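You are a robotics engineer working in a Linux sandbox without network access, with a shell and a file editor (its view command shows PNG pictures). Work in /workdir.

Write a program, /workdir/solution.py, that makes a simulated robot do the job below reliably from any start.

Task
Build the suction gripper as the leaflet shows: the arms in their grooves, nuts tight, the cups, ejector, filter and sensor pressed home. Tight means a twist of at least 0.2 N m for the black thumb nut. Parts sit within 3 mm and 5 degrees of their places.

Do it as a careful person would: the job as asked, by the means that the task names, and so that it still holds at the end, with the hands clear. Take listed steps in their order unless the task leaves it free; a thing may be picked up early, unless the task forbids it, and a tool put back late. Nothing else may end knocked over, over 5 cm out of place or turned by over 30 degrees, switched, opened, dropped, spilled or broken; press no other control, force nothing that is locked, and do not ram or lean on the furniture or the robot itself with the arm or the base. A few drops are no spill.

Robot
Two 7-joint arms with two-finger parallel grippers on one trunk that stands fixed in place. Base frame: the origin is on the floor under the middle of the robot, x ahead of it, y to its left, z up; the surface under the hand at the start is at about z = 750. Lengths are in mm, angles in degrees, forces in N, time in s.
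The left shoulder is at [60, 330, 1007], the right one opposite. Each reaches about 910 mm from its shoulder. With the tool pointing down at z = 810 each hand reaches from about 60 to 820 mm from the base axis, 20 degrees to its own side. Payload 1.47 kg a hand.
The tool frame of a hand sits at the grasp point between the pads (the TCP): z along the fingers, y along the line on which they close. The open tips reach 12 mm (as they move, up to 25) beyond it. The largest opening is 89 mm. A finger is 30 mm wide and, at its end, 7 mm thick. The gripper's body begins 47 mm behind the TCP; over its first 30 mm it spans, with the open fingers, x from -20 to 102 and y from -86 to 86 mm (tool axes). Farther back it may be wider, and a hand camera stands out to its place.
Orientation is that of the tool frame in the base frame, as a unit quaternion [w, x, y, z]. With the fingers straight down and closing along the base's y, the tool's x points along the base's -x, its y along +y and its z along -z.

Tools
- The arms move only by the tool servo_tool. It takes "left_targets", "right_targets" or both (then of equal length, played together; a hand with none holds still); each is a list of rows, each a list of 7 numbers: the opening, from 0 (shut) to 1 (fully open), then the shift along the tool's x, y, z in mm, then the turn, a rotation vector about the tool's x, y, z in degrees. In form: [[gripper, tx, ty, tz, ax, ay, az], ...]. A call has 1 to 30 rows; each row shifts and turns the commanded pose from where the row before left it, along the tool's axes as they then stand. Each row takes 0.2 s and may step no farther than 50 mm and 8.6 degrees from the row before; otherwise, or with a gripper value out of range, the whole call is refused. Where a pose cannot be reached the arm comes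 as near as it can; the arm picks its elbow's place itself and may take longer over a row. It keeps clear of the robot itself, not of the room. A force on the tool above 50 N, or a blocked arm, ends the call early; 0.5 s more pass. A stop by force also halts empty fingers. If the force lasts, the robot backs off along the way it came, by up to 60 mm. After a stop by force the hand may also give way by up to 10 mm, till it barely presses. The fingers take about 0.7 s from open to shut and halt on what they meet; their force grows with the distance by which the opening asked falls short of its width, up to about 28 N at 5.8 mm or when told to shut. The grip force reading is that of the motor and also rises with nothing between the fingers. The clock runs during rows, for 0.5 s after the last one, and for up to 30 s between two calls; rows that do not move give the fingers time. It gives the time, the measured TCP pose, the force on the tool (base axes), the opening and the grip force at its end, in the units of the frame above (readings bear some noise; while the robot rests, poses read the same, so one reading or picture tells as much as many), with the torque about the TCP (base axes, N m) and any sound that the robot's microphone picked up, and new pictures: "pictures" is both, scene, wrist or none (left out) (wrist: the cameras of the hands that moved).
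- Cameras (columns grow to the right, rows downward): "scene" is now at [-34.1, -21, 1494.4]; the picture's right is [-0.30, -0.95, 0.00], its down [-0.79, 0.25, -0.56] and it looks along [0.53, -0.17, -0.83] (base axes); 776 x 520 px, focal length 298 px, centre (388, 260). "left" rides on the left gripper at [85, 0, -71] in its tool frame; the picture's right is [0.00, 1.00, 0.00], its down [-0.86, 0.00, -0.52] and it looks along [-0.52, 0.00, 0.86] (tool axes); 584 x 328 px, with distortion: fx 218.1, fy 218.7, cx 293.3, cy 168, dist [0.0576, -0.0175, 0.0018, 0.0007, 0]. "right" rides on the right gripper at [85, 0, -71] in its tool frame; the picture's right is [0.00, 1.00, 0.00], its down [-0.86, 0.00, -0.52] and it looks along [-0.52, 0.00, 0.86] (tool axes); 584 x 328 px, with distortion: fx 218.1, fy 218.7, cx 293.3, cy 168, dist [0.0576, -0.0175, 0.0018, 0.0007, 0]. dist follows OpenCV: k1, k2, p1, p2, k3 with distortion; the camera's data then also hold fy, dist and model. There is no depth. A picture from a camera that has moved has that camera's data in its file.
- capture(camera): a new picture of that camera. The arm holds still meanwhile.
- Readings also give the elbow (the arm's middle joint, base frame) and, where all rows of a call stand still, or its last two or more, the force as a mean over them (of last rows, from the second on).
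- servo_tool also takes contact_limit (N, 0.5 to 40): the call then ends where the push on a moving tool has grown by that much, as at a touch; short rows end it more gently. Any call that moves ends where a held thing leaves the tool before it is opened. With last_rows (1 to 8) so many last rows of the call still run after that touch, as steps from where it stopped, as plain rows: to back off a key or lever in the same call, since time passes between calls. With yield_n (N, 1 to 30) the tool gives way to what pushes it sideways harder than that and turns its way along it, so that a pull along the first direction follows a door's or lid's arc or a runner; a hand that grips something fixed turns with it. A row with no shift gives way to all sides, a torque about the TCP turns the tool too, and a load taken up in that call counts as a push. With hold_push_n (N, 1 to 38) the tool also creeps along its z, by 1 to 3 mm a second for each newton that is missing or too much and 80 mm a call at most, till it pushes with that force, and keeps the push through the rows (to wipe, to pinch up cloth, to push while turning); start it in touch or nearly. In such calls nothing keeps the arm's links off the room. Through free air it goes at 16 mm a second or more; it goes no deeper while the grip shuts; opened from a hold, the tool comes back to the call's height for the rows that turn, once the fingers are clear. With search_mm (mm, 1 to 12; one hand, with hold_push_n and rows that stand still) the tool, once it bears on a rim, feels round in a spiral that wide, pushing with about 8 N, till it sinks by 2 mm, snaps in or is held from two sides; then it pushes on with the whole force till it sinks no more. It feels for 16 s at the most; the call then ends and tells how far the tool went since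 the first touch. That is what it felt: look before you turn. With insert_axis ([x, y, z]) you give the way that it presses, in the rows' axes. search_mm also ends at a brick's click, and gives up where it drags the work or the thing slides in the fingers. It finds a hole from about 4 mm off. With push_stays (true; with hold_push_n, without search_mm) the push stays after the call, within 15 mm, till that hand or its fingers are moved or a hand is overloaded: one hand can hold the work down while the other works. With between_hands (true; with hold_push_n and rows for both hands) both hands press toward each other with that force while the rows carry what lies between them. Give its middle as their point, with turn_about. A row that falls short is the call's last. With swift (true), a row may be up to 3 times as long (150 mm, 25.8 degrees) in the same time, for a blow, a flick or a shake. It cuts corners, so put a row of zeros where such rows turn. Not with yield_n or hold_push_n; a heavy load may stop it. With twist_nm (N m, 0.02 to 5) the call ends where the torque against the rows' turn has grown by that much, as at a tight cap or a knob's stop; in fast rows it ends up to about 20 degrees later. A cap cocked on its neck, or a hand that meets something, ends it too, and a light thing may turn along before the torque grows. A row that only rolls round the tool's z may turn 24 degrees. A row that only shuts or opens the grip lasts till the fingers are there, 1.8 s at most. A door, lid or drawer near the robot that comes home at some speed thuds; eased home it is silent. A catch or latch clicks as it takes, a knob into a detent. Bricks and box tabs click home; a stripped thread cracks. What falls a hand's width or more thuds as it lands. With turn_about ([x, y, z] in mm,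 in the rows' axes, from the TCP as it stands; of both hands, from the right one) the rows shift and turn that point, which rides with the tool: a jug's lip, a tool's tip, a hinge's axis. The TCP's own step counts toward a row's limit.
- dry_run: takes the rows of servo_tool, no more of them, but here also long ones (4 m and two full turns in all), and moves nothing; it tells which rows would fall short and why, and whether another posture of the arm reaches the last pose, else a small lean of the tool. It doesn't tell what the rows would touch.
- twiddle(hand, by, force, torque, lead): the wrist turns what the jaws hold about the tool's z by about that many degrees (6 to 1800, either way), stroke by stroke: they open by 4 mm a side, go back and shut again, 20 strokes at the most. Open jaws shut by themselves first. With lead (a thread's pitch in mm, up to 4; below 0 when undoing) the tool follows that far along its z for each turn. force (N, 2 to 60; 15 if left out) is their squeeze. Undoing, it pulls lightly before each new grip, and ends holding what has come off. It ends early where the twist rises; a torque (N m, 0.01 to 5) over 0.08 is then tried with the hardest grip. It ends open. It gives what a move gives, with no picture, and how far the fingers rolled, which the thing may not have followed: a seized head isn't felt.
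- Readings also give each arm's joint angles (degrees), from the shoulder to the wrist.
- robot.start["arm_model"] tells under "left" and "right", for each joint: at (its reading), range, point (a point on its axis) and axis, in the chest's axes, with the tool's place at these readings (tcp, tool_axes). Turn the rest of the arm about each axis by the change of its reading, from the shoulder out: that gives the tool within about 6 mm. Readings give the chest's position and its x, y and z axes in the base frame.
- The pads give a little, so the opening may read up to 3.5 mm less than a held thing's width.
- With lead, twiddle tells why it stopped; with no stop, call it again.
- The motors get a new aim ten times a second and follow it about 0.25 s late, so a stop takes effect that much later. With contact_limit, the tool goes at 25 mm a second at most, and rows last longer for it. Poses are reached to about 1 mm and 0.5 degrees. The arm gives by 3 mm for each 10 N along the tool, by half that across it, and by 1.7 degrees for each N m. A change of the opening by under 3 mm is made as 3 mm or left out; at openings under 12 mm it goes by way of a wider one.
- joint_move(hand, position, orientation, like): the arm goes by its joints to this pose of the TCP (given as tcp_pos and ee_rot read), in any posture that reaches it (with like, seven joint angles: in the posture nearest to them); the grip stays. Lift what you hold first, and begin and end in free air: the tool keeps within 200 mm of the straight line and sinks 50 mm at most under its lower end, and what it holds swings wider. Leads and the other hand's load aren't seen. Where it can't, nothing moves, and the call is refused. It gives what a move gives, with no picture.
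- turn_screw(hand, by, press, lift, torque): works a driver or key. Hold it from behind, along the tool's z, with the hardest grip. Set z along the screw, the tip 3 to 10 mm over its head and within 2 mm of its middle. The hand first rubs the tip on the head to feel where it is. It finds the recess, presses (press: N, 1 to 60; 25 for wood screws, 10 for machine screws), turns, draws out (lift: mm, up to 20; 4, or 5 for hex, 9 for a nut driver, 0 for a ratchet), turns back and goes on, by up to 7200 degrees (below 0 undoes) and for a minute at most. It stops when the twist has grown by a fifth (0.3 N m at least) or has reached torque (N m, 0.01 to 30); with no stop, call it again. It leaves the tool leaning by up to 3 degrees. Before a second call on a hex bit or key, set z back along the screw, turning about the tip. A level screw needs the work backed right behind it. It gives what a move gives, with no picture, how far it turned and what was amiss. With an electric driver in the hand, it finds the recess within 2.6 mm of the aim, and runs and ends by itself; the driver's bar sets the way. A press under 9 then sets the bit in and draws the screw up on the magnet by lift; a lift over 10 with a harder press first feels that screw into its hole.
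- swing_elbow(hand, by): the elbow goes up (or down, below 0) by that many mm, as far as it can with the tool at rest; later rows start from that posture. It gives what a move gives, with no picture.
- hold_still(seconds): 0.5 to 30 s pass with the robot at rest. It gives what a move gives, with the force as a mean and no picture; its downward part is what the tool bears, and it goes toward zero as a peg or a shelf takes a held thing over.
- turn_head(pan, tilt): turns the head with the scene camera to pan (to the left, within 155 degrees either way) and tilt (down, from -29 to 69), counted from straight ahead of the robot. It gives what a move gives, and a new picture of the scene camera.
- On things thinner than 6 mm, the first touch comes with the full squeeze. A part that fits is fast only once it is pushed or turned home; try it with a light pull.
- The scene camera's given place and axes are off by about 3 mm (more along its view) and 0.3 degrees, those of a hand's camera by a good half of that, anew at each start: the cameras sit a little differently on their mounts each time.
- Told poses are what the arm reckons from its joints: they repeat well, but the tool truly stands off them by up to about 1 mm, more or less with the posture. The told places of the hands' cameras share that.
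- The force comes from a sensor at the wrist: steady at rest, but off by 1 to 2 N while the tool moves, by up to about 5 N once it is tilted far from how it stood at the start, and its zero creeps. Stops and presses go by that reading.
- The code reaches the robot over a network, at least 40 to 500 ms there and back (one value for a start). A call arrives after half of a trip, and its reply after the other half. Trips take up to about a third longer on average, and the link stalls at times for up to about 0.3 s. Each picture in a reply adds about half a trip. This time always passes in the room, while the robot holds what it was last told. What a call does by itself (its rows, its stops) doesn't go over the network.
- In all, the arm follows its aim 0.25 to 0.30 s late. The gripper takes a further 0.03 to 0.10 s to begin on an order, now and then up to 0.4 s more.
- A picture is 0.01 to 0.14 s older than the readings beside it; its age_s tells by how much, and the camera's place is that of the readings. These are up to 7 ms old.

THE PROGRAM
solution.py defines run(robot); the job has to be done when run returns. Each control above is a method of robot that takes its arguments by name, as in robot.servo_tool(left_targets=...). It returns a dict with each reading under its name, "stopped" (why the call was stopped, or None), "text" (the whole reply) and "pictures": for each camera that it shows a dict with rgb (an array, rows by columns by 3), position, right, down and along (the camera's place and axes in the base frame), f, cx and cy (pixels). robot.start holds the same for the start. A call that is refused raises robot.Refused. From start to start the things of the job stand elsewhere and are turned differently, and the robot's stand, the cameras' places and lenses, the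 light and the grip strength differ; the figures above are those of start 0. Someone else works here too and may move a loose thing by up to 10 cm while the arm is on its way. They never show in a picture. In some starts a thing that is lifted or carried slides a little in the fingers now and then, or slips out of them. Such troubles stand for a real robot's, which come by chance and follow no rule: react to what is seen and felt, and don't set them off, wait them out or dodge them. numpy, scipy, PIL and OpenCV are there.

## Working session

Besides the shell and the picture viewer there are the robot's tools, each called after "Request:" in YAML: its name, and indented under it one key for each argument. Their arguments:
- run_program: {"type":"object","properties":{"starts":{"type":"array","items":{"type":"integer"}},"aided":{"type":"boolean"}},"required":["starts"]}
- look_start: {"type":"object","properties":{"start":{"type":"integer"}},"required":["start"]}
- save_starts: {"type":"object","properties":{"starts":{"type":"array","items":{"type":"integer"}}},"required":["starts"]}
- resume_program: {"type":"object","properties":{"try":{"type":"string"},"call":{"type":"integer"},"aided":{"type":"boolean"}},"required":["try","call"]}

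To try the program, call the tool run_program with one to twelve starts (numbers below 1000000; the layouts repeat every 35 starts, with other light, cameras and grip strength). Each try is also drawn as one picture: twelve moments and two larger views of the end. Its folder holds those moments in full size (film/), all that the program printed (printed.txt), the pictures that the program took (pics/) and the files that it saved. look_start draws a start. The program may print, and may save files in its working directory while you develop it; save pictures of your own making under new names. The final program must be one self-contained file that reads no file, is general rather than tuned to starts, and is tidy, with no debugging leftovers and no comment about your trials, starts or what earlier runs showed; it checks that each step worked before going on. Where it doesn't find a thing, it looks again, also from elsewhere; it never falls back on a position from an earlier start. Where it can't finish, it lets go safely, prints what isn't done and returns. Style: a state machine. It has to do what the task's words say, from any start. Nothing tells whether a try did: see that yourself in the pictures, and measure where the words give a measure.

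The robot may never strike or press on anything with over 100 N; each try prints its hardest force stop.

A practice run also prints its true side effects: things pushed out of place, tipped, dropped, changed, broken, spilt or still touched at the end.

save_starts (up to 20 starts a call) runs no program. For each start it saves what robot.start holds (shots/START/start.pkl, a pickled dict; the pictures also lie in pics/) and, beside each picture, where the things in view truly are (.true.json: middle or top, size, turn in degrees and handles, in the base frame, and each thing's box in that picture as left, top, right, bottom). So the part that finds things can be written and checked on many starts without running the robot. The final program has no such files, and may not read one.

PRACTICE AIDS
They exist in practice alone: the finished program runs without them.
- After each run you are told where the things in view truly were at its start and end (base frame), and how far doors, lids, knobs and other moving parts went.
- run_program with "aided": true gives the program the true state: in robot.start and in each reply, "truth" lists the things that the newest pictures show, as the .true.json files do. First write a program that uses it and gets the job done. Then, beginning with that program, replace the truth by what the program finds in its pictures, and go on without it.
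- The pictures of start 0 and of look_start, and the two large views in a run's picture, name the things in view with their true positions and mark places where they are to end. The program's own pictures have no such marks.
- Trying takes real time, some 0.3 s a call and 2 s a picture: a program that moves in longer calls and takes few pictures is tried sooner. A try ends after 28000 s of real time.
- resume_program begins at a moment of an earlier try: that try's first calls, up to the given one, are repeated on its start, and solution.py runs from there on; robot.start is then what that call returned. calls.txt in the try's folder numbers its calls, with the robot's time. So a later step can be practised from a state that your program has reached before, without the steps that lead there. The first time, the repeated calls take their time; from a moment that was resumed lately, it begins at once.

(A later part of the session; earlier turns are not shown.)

```bash
cd /workdir && ls -la . src tmp runs
```

```text
.:
total 72
drwxr-xr-x  9 agent agent  4096 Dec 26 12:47 .
drwxr-xr-x 22 root  root   4096 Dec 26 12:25 ..
drwxr-xr-x 38 agent agent  4096 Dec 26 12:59 data
drwxr-xr-x  2 agent agent  4096 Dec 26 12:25 pics
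drwxr-xr-x 28 agent agent  4096 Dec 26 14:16 runs
drwxr-xr-x 37 agent agent  4096 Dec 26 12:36 shots
-rw-r--r--  1 agent agent 28068 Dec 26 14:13 solution.py
drwxr-xr-x  2 agent agent  4096 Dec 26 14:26 src
drwxr-xr-x  3 agent agent  4096 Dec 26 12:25 start0
drwxr-xr-x  2 agent agent  4096 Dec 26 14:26 tmp

runs:
total 112
drwxr-xr-x 28 agent agent 4096 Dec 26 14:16 .
drwxr-xr-x  9 agent agent 4096 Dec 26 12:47 ..
drwxr-xr-x  3 agent agent 4096 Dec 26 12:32 002_start1
drwxr-xr-x  4 agent agent 4096 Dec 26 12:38 004_start8
drwxr-xr-x  4 agent agent 4096 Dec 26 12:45 005_start8
drwxr-xr-x  4 agent agent 4096 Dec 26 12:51 006_start0
drwxr-xr-x  4 agent agent 4096 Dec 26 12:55 006_start1
drwxr-xr-x  4 agent agent 4096 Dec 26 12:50 006_start11
drwxr-xr-x  4 agent agent 4096 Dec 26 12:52 006_start23
drwxr-xr-x  4 agent agent 4096 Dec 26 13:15 007_start26
drwxr-xr-x  4 agent agent 4096 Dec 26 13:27 008_start26
drwxr-xr-x  4 agent agent 4096 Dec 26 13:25 008_start61
drwxr-xr-x  4 agent agent 4096 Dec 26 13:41 009_start131
drwxr-xr-x  4 agent agent 4096 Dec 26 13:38 009_start166
drwxr-xr-x  4 agent agent 4096 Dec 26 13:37 009_start201
drwxr-xr-x  4 agent agent 4096 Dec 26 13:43 009_start26
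drwxr-xr-x  4 agent agent 4096 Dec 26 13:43 009_start61
drwxr-xr-x  4 agent agent 4096 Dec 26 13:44 009_start96
drwxr-xr-x  4 agent agent 4096 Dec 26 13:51 010_start122
drwxr-xr-x  4 agent agent 4096 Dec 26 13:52 010_start17
drwxr-xr-x  4 agent agent 4096 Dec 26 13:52 010_start52
drwxr-xr-x  4 agent agent 4096 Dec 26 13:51 010_start87
drwxr-xr-x  4 agent agent 4096 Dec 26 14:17 011_start350
drwxr-xr-x  4 agent agent 4096 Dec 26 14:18 011_start361
drwxr-xr-x  4 agent agent 4096 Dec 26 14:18 011_start363
drwxr-xr-x  4 agent agent 4096 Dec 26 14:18 011_start366
drwxr-xr-x  4 agent agent 4096 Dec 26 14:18 011_start373
drwxr-xr-x  4 agent agent 4096 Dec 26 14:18 011_start382

src:
total 96
drwxr-xr-x 2 agent agent  4096 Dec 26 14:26 .
drwxr-xr-x 9 agent agent  4096 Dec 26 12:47 ..
-rw-r--r-- 1 agent agent 10609 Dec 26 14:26 a_geom.py
-rw-r--r-- 1 agent agent  5674 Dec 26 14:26 b_models.py
-rw-r--r-- 1 agent agent  8615 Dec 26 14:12 c_hands.py
-rw-r--r-- 1 agent agent  1194 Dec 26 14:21 colours.txt
-rw-r--r-- 1 agent agent 13787 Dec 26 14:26 d_vision.py
-rw-r--r-- 1 agent agent 17961 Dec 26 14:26 e_world.py
-rw-r--r-- 1 agent agent  5606 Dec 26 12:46 exlib.py
-rw-r--r-- 1 agent agent  2948 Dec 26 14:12 exlib2.py
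-rw-r--r-- 1 agent agent  2116 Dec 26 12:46 vis.py

tmp:
total 15264
drwxr-xr-x 2 agent agent    4096 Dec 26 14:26 .
drwxr-xr-x 9 agent agent    4096 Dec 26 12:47 ..
-rw-r--r-- 1 agent agent    8877 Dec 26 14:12 a_geom_old.py
-rw-r--r-- 1 agent agent   57831 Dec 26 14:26 all.py
-rw-r--r-- 1 agent agent    1802 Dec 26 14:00 bodies.pkl
-rw-r--r-- 1 agent agent    1009 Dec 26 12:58 bodyfit.pkl
-rw-r--r-- 1 agent agent     415 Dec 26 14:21 build.py
-rw-r--r-- 1 agent agent    5230 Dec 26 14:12 dimfit.py
-rw-r--r-- 1 agent agent     861 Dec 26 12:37 ex1.py
-rw-r--r-- 1 agent agent    1336 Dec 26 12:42 ex2.py
-rw-r--r-- 1 agent agent    1417 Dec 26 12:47 ex3.py
-rw-r--r-- 1 agent agent    1789 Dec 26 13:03 ex4.py
-rw-r--r-- 1 agent agent    2993 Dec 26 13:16 ex5.py
-rw-r--r-- 1 agent agent    5097 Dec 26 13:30 ex6.py
-rw-r--r-- 1 agent agent    1928 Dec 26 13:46 ex7.py
-rw-r--r-- 1 agent agent  371632 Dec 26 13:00 f_black_nut.png
-rw-r--r-- 1 agent agent  319947 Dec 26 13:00 f_blue_cup.png
-rw-r--r-- 1 agent agent  286087 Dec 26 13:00 f_green_sensor.png
-rw-r--r-- 1 agent agent  593042 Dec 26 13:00 f_orange_cup.png
-rw-r--r-- 1 agent agent  242090 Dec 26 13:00 f_red_ejector.png
-rw-r--r-- 1 agent agent  382668 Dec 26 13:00 f_white_filter.png
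-rw-r--r-- 1 agent agent 1194442 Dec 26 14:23 g.png
-rw-r--r-- 1 agent agent 3855264 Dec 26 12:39 g2.png
-rw-r--r-- 1 agent agent     646 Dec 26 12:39 grid.py
-rw-r--r-- 1 agent agent 4022188 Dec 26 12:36 m0.png
-rw-r--r-- 1 agent agent 4058876 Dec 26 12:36 m1.png
-rw-r--r-- 1 agent agent     440 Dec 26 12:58 mats.py
-rw-r--r-- 1 agent agent     701 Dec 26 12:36 mont.py
-rw-r--r-- 1 agent agent    2251 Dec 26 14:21 off.py
-rw-r--r-- 1 agent agent    3381 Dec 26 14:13 rec.py
-rw-r--r-- 1 agent agent     423 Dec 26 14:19 shots.py
-rw-r--r-- 1 agent agent     451 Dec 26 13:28 show.py
-rw-r--r-- 1 agent agent    2104 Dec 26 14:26 surv.py
-rw-r--r-- 1 agent agent    2415 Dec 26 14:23 t.py
-rw-r--r-- 1 agent agent    1349 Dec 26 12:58 t2.py
-rw-r--r-- 1 agent agent    1591 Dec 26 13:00 t3.py
-rw-r--r-- 1 agent agent     742 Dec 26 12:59 t4.py
-rw-r--r-- 1 agent agent    2442 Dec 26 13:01 t5.py
-rw-r--r-- 1 agent agent     913 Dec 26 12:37 tab.py
-rw-r--r-- 1 agent agent   94178 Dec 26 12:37 truth0.pkl
```

```bash
cd /workdir && cat src/a_geom.py src/b_models.py
```

```text
"""Builds the suction gripper of the leaflet with two arms, from pictures and touch.

The hand cameras find the kit's board, the gripper body and the loose parts by comparing their pictures
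with models of the things. A planner picks grasps, and sets a part down for a new grasp where it lies
badly. A state machine (class Job) takes the leaflet's steps in order and checks each one.
Lengths are in mm, angles in degrees, forces in N.
"""
import functools
import itertools
from dataclasses import dataclass, field

import cv2
import numpy as np
from scipy.spatial.transform import Rotation

cv2.setNumThreads(1)

# ---------------------------------------------------------------- geometry

X, Y, Z = np.eye(3)


def vec(*values):
    return np.array(values, float)


def dot(a, b):
    return (np.asarray(a) * b).sum(-1)


def norm(v):
    return np.sqrt(dot(v, v))


def unit(v):
    return v / np.maximum(norm(v), 1e-9)[..., None]


def across(v, axis):
    """The part of v that is square to the unit vector axis."""
    return v - dot(v, axis)[..., None] * axis


def angle(a, b):
    return np.degrees(np.arccos(np.clip(dot(unit(a), unit(b)), -1, 1)))


def heading(degrees):
    a = np.radians(degrees)
    return np.stack([np.cos(a), np.sin(a), np.zeros_like(a)], -1)


def bearing(v):
    return np.degrees(np.arctan2(v[..., 1], v[..., 0]))


def transposed(matrix):
    return np.swapaxes(matrix, -1, -2)


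def turn(rotvec):
    """Rotation matrices of rotation vectors."""
    flat = Rotation.from_rotvec(np.radians(rotvec).reshape(-1, 3)).as_matrix()
    return flat.reshape(np.shape(rotvec)[:-1] + (3, 3))


def turn_of(matrix):
    return Rotation.from_matrix(matrix).as_rotvec(degrees=True)


def spin(axis, degrees):
    """Rotation matrices about the axis with this index."""
    c, s = np.cos(np.radians(degrees)), np.sin(np.radians(degrees))
    i, j = (axis + 1) % 3, (axis + 2) % 3
    matrix = np.zeros(np.shape(degrees) + (3, 3))
    matrix[..., axis, axis] = 1
    matrix[..., i, i], matrix[..., j, j], matrix[..., i, j], matrix[..., j, i] = c, c, -s, s
    return matrix


def turn_between(a, b):
    """The smallest rotation that takes direction a to direction b."""
    return turn(unit(np.cross(a, b + vec(1e-7, 2e-7, 0))) * angle(a, b)[..., None])


def grid(*lines):
    """All combinations of values from the lines, one in each row."""
    return np.stack(np.meshgrid(*lines, indexing='ij'), -1).reshape(-1, len(lines)).astype(float)


class Pose:
    """One placement or an array of them; pose @ pose chains, pose(points) carries points."""

    def __init__(self, rot=np.eye(3), pos=(0, 0, 0)):
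        rot, pos = np.asarray(rot, float), np.asarray(pos, float)
        shape = np.broadcast_shapes(rot.shape[:-2], pos.shape[:-1])
        self.rot, self.pos = np.broadcast_to(rot, shape + (3, 3)), np.broadcast_to(pos, shape + (3,))

    @staticmethod
    def stack(poses):
        return Pose(np.concatenate([p.rot.reshape(-1, 3, 3) for p in poses]),
                    np.concatenate([p.pos.reshape(-1, 3) for p in poses]))

    def __len__(self):
        return len(self.pos.reshape(-1, 3))

    def __getitem__(self, index):
        return Pose(self.rot[index], self.pos[index])

    def __matmul__(self, other):
        return Pose(self.rot @ other.rot, (self.rot @ other.pos[..., None])[..., 0] + self.pos)

    def __call__(self, points):
        points = np.asarray(points)
        return points @ transposed(self.rot) + (self.pos if points.ndim == 1 else self.pos[..., None, :])

    def inverse(self):
        back = np.linalg.inv(self.rot)
        return Pose(back, -(back @ self.pos[..., None])[..., 0])

    def shifted(self, by):
        return Pose(self.rot, self.pos + by)

    def turned(self, rot, about):
        return Pose(rot, about) @ self.shifted(-about)

    @property
    def axis(self):
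        return self.rot[..., 2]


class Solid:
    """Boxes (x0, x1, y0, y1, z0, z1, material) and upright cones (x, y, z0, z1, r0, r1, material)."""

    def __init__(self, boxes=(), cones=(), spacing=2.0):
        self.boxes = np.array(boxes, float).reshape(-1, 7)
        self.cones = np.array(cones, float).reshape(-1, 7)
        self.material = np.r_[self.boxes[:, 6], self.cones[:, 6]].astype(np.uint8)
        x, y, z0, z1, r0, r1 = self.cones[:, :6].T
        r = np.maximum(r0, r1)
        self.bounds = np.r_[self.boxes[:, :6], np.c_[x - r, x + r, y - r, y + r, z0, z1]].reshape(-1, 3, 2)
        self.corners = np.stack([self.bounds[:, (0, 1, 2), pick]
                                 for pick in itertools.product((0, 1), repeat=3)], 1)
        self.low, self.high = self.bounds[..., 0].min(0), self.bounds[..., 1].max(0)
        self.middle = (self.low + self.high) / 2
        self.spacing = spacing

    def hull(self, margin=0.0):
        """Corners of the box round the whole solid."""
        return grid(*zip(self.low - margin, self.high + margin))

    def _steps(self, length, spacing=None):
        count = max(1, int(length / (spacing or self.spacing) + 0.37))
        return (np.arange(count) + 0.5) / count

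    def _sharp_edges(self):
        points, tangents = [], []
        for bounds in self.bounds[:len(self.boxes)]:
            for a, j, k in itertools.product(range(3), (0, 1), (0, 1)):
                length = bounds[a, 1] - bounds[a, 0]
                if length >= 1:
                    line = np.tile(np.roll([0, bounds[a - 2, j], bounds[a - 1, k]], a), (len(self._steps(length)), 1))
                    line[:, a] = bounds[a, 0] + length * self._steps(length)
                    points.append(line)
                    tangents.append(np.tile(np.eye(3)[a], (len(line), 1)))
        for x, y, z0, z1, r0, r1, _ in self.cones:
            for z, r in ((z1, r1), (z0, r0))[:1 if z1 - z0 < 0.5 else 2]:
                out = heading(360 * self._steps(max(2 * np.pi * r, 12 * self.spacing)))
                points.append(vec(x, y, z) + r * out)
                tangents.append(np.cross(Z, out))
        flanks = [(*c[:6], s) for c in self.cones if c[3] - c[2] > 1 for s in self._steps(c[3] - c[2])]
        return np.vstack(points), np.vstack(tangents), np.array(flanks).reshape(-1, 7)

    def edges(self, eye):
        """Points and tangents of all edges, and of the cones' outlines as seen from eye."""
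        points, tangents, flanks = self._sharp_edges
        x, y, z0, z1, r0, r1, share = flanks.T
        slope = (r1 - r0) / (z1 - z0)
        to_eye = np.c_[eye[0] - x, eye[1] - y]
        cosine = (r0 + slope * (eye[2] - z0)) / np.maximum(norm(to_eye), 1e-6)
        half = np.degrees(np.arccos(np.clip(cosine, -1, 1)))
        points, tangents = [points], [tangents]
        for side in (-1, 1):
            out = heading(bearing(to_eye) + side * half)
            line = np.c_[x, y, z0 + share * (z1 - z0)] + out * (r0 + share * (r1 - r0))[:, None]
            points.append(line[abs(cosine) < 1])
            tangents.append(unit(Z + out * slope[:, None])[abs(cosine) < 1])
        return np.vstack(points), np.vstack(tangents)

    @functools.lru_cache(maxsize=200)
    def skin(self, spacing):
        """Points spread over all faces."""
        points = []
        for bounds in self.bounds[:len(self.boxes)]:
            lines = [np.linspace(low, high, int(np.ceil((high - low) / spacing)) + 1) for low, high in bounds]
            points += [grid(*[bounds[b] if b == a else lines[b] for b in range(3)]) for a in range(3)]
        for x, y, z0, z1, r0, r1, _ in self.cones:
            count = int(np.ceil(np.hypot(z1 - z0, r1 - r0) / spacing)) + 1
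            rings = list(zip(np.linspace(z0, z1, count), np.linspace(r0, r1, count)))
            rings += [(z, r) for z, rim in ((z0, r0), (z1, r1)) for r in np.arange(0, rim, spacing)]
            for z, r in rings:
                count = 4 * int(np.ceil(np.pi * r / 2 / spacing)) or 1
                points.append(vec(x, y, z) + r * heading(np.arange(count) * 360 / count))
        return np.vstack(points).astype(np.float32)

    def cast(self, pose, eye, rays, pieces=None):
        """How far along each ray from eye the solid at each pose is met (inf if never), and its material there."""
        back = pose.inverse()
        start = np.moveaxis(back(eye).astype(np.float32)[..., None], -2, 0)
        step = np.moveaxis(back.rot.astype(np.float32) @ rays.T.astype(np.float32), -2, 0) + np.float32(1e-9)
        depth = np.full(step.shape[1:], np.inf, np.float32)
        material = np.zeros(depth.shape, np.uint8)
        with np.errstate(all='ignore'):
            for i in range(len(self.material)) if pieces is None else pieces:
                if i < len(self.boxes):
                    reach, met = self._meet_box(self.bounds[i].tolist(), start, step)
                else:
                    reach, met = self._meet_cone(self.cones[i - len(self.boxes)].tolist(), start, step)
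                met &= (reach > 0) & (reach < depth)
                np.copyto(depth, reach, where=met)
                np.copyto(material, self.material[i], where=met)
        return depth, material

    @staticmethod
    def _meet_box(bounds, start, step):
        ends = [((low - s) / d, (high - s) / d) for (low, high), s, d in zip(bounds, start, step)]
        near = functools.reduce(np.maximum, [np.minimum(*pair) for pair in ends])
        far = functools.reduce(np.minimum, [np.maximum(*pair) for pair in ends])
        return near, near <= far

    @staticmethod
    def _meet_cone(cone, start, step):
        x, y, z0, z1, r0, r1, _ = cone
        (ox, oy, oz), (dx, dy, dz) = (start[0] - x, start[1] - y, start[2]), step
        slope = (r1 - r0) / (z1 - z0)
        radius = r0 + slope * (oz - z0)
        flat, toward, off = dx * dx + dy * dy, ox * dx + oy * dy, ox * ox + oy * oy
        a, b = flat - slope * slope * dz * dz, toward - slope * radius * dz
        flank = (-b - np.sqrt(b * b - a * (off - radius * radius))) / a
        on_flank = abs(oz - (z0 + z1) / 2 + flank * dz) <= (z1 - z0) / 2
        above = (oz > (z0 + z1) / 2).astype(np.float32)
        cap = (z0 + above * (z1 - z0) - oz) / dz
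        on_cap = (cap * (cap * flat + 2 * toward) <= (r0 + above * (r1 - r0)) ** 2 - off) & ((oz > z1) | (oz < z0))
        return np.where(on_cap, cap, flank), on_cap | on_flank


def lathe(profile, x=0.0, y=0.0):
    """Cones of a turned shape from rows (z0, z1, r0, r1, material)."""
    return [(x, y, *row) for row in profile]


def mirrored(boxes):
    """The boxes together with their mirror images across y = 0."""
    return list(boxes) + [(x0, x1, -y1, -y0, *rest) for x0, x1, y0, y1, *rest in boxes]


# ---------------------------------------------------------------- the things

(OTHER, TABLE, BOARD, SILVER, STEEL, BRASS, BLACK, PLATE, BLOCK, BLUE, ORANGE, RED, GREEN, WHITE, YELLOW,
 FINGER, PAPER, CLOTH, HOLE, GREY) = range(20)

# The board and the body have their origins under the body's middle, on the board's top.
TABLE_TOP, BOARD_THICKNESS = 750.0, 8.0
STUDS = (112.0, -112.0, 0.0)
PORTS = ((26.0, 56.0), (-26.0, 56.0), (0.0, -56.0))
SOCKETS = (-200.0, -262.0, -324.0)
PANEL = (-188.8, 129.0, -370.0, 370.0, -BOARD_THICKNESS, 0.0, BOARD)
RESTS = [(15 + side * half - 4, 15 + side * half + 4, y - 15, y + 15, 0, 8, GREY)
         for y, half in ((196, 54), (258, 35), (320, 54)) for side in (-1, 1)]
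BLOCKS = [(-100, -80, y - 10, y + 10, 0, 12, GREY) for y in SOCKETS]
KIT_BOARD = Solid(
    [PANEL, (-183, -164.7, -75, 75, 0, 0.2, YELLOW), *RESTS, *BLOCKS,
     *[(-94.6, -85.4, y - 4.6, y + 4.6, 12, 12.1, HOLE) for y in SOCKETS]],
    [(x, y, 0, 8, 2.9, 2.9, GREY) for x in (15, 80) for y in SOCKETS], spacing=4)
BODY = Solid(
    [(-65, 65, -90, 90, 0, 12, PLATE), (-60, -52, -40, 40, 12, 12.2, YELLOW),
     (-19.2, 19.2, -135, 135, 41, 67, SILVER),
     (19.2, 41.7, 41.3, 70.6, 43.5, 66.8, BLOCK), (-41.7, -19.2, 41.3, 70.6, 43.5, 66.8, BLOCK),
     *[(-19.2, 19.2, y + side - 2, y + side + 2, 67, 72, SILVER) for y in STUDS for side in (-14, 14)]],
    [(0, 0, 12, 32, 28, 28, SILVER), (0, 0, 32, 41, 38, 38, SILVER),
     *[(0, y, 67, 94, 2.8, 2.8, STEEL) for y in STUDS],
     *[(x, y, 66.8, 77.4, 7.9, 7.9, BRASS) for x, y in PORTS],
     *[(x, y, 77.4, 77.5, 4.2, 4.2, HOLE) for x, y in PORTS]], spacing=3)

# What stands round the board: the leaflet behind it, stacked cloth at its left, a heap of cloth at its right.
LEAFLET = Solid([(0, 6, -210, 210, 0, 308, PAPER)], spacing=6)
LEAFLET_LEAN = Pose(spin(1, 30.8))
SURROUNDINGS = Solid(
    [(-470, 420, -800, 800, -9, -8, TABLE), (-199, 173, 403, 700, -8, 34, CLOTH), (-158, -80, -620, -428, -8, 30, CLOTH)],
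    [cone for x, y, r in ((-58, -474, 77), (-8, -540, 85), (-80, -565, 70))
     for cone in lathe([(-8, 75, r, r, CLOTH), (75, 122, r, r - 30, CLOTH)], x, y)])


@dataclass(eq=False)
class Kind:
    """A kind of part. Its origin is the middle of its lower end, and z points up once it is mounted."""
    name: str
    count: int
    solid: Solid
    colour: int
    rests: tuple
    reach: float = 0.0
    soft: bool = False

    @property
    def is_arm(self):
        return self.reach > 0


def arm_kind(name, count, half, reach, colour):
    nipple = [(14, 18, 7.4, 7.4, BRASS), (18, 36, 6.1, 6.1, STEEL), (36, 45, 3.4, 3.4, STEEL)]
    cones = lathe(nipple, reach) + lathe(nipple, -reach) + lathe([(14, 14.1, 3.5, 3.5, HOLE)])
    return Kind(name, count, Solid([(-half, half, -10, 10, 0, 14, colour)], cones), colour, (0, 90), reach)


def round_kind(name, count, colour, rests, profile, soft=False):
    return Kind(name, count, Solid(cones=lathe(profile), spacing=1.5), colour, rests, soft=soft)


STEM = (0, 10, 4, 4, STEEL)
LONG_ARM = arm_kind('long arm', 2, 90, 78, SILVER)
SHORT_ARM = arm_kind('short arm', 1, 62, 50, BLACK)
NUT = round_kind('thumb nut', 3, BLACK, (0, 50, 90, 180), [
    (0, 8, 6.5, 6.5, BLACK), (8, 19, 13.3, 13.3, BLACK), (19, 19.1, 3, 3, HOLE)])
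BLUE_CUP = round_kind('blue cup', 4, BLUE, (0, 71, 83, 180), [
    (0, 12, 7.6, 7.6, BLUE), (12, 16, 7.6, 13, BLUE), (16, 19.3, 13, 8, BLUE), (19.3, 23, 8, 13, BLUE),
    (23, 27, 13, 8, BLUE), (27, 32, 8, 15, BLUE)], soft=True)
ORANGE_CUP = round_kind('orange cup', 2, ORANGE, (0, 68, 180), [
    (0, 12, 8, 8, ORANGE), (12, 18, 8, 9.2, ORANGE), (18, 25, 9.2, 18, ORANGE)], soft=True)
EJECTOR = round_kind('ejector', 1, RED, (0, 90, 180), [STEM, (10, 30, 9, 9, RED), (30, 46, 7.5, 7.5, RED)])
FILTER = round_kind('filter', 1, WHITE, (0, 89, 180), [
    STEM, (10, 15, 10.6, 10.6, GREY), (15, 39, 10.2, 10.2, WHITE), (39, 43, 11, 11, WHITE)])
SENSOR = round_kind('sensor', 1, GREEN, (0, 90, 180), [STEM, (10, 15.5, 7, 7, STEEL), (15.5, 34, 12, 12, GREEN)])
FITTINGS = (EJECTOR, FILTER, SENSOR)
KINDS = (BLUE_CUP, ORANGE_CUP, EJECTOR, SENSOR, LONG_ARM, SHORT_ARM, NUT, FILTER)

# The gripper, in the tool's frame.
FULL_OPENING = 88.8
CAMERA_MOUNT = Pose(np.array([Y, (-0.8554, 0, -0.5180), (-0.5180, 0, 0.8554)]).T, (85, 0, -70.8))
PALM = Solid([(-28, 28, -53, 53, -75, -47, FINGER), (-38, 38, -53, 53, -150, -75, FINGER),
              (-60, -33, -16, 16, -121, -82, FINGER), (38, 110, -15, 15, -100, -67, FINGER),
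              (-38, 38, -38, 38, -195, -150, FINGER)])


def fingertip(width):
    """How far the fingers reach beyond the TCP at this opening."""
    return np.sqrt(55 ** 2 - (width / 2 - 9) ** 2) - 29.8


def fingers(width):
    """The fingers as the hand's camera sees them."""
    y, tip = width / 2, fingertip(width) - 2.45
    return Solid(mirrored([(-14.4, 13.2, y, y + 1.05, tip - 38, tip + 0.7, FINGER),
                           (-16.7, 15.5, y + 1.05, y + 7.2, tip - 39, tip, FINGER),
                           (-8.9, 7.7, y + 7.2, y + 14, tip - 50, tip - 9.3, FINGER)]), spacing=1.5)


@functools.lru_cache(maxsize=None)
def jaws(width):
    """The room that the fingers and their links take up."""
    y, tip = width / 2, fingertip(width)
    knuckle = vec(*[np.interp(width, (0, 22, 45, 89), line) for line in ((52, 62.5, 72.5, 87), (-38, -42, -50, -70))])
    corners = np.linspace(vec(y + 19, tip - 38), knuckle, 5)
    links = [(-9, 9, y, out, -75, z, FINGER) for out, z in zip(corners[1:, 0], corners[:-1, 1])]
    return Solid(mirrored([(-16, 16, y, y + 7.2, tip - 39, tip, FINGER),
                           (-9, 9, y + 7.2, y + 14, tip - 50, tip - 11, FINGER), *links]))
```

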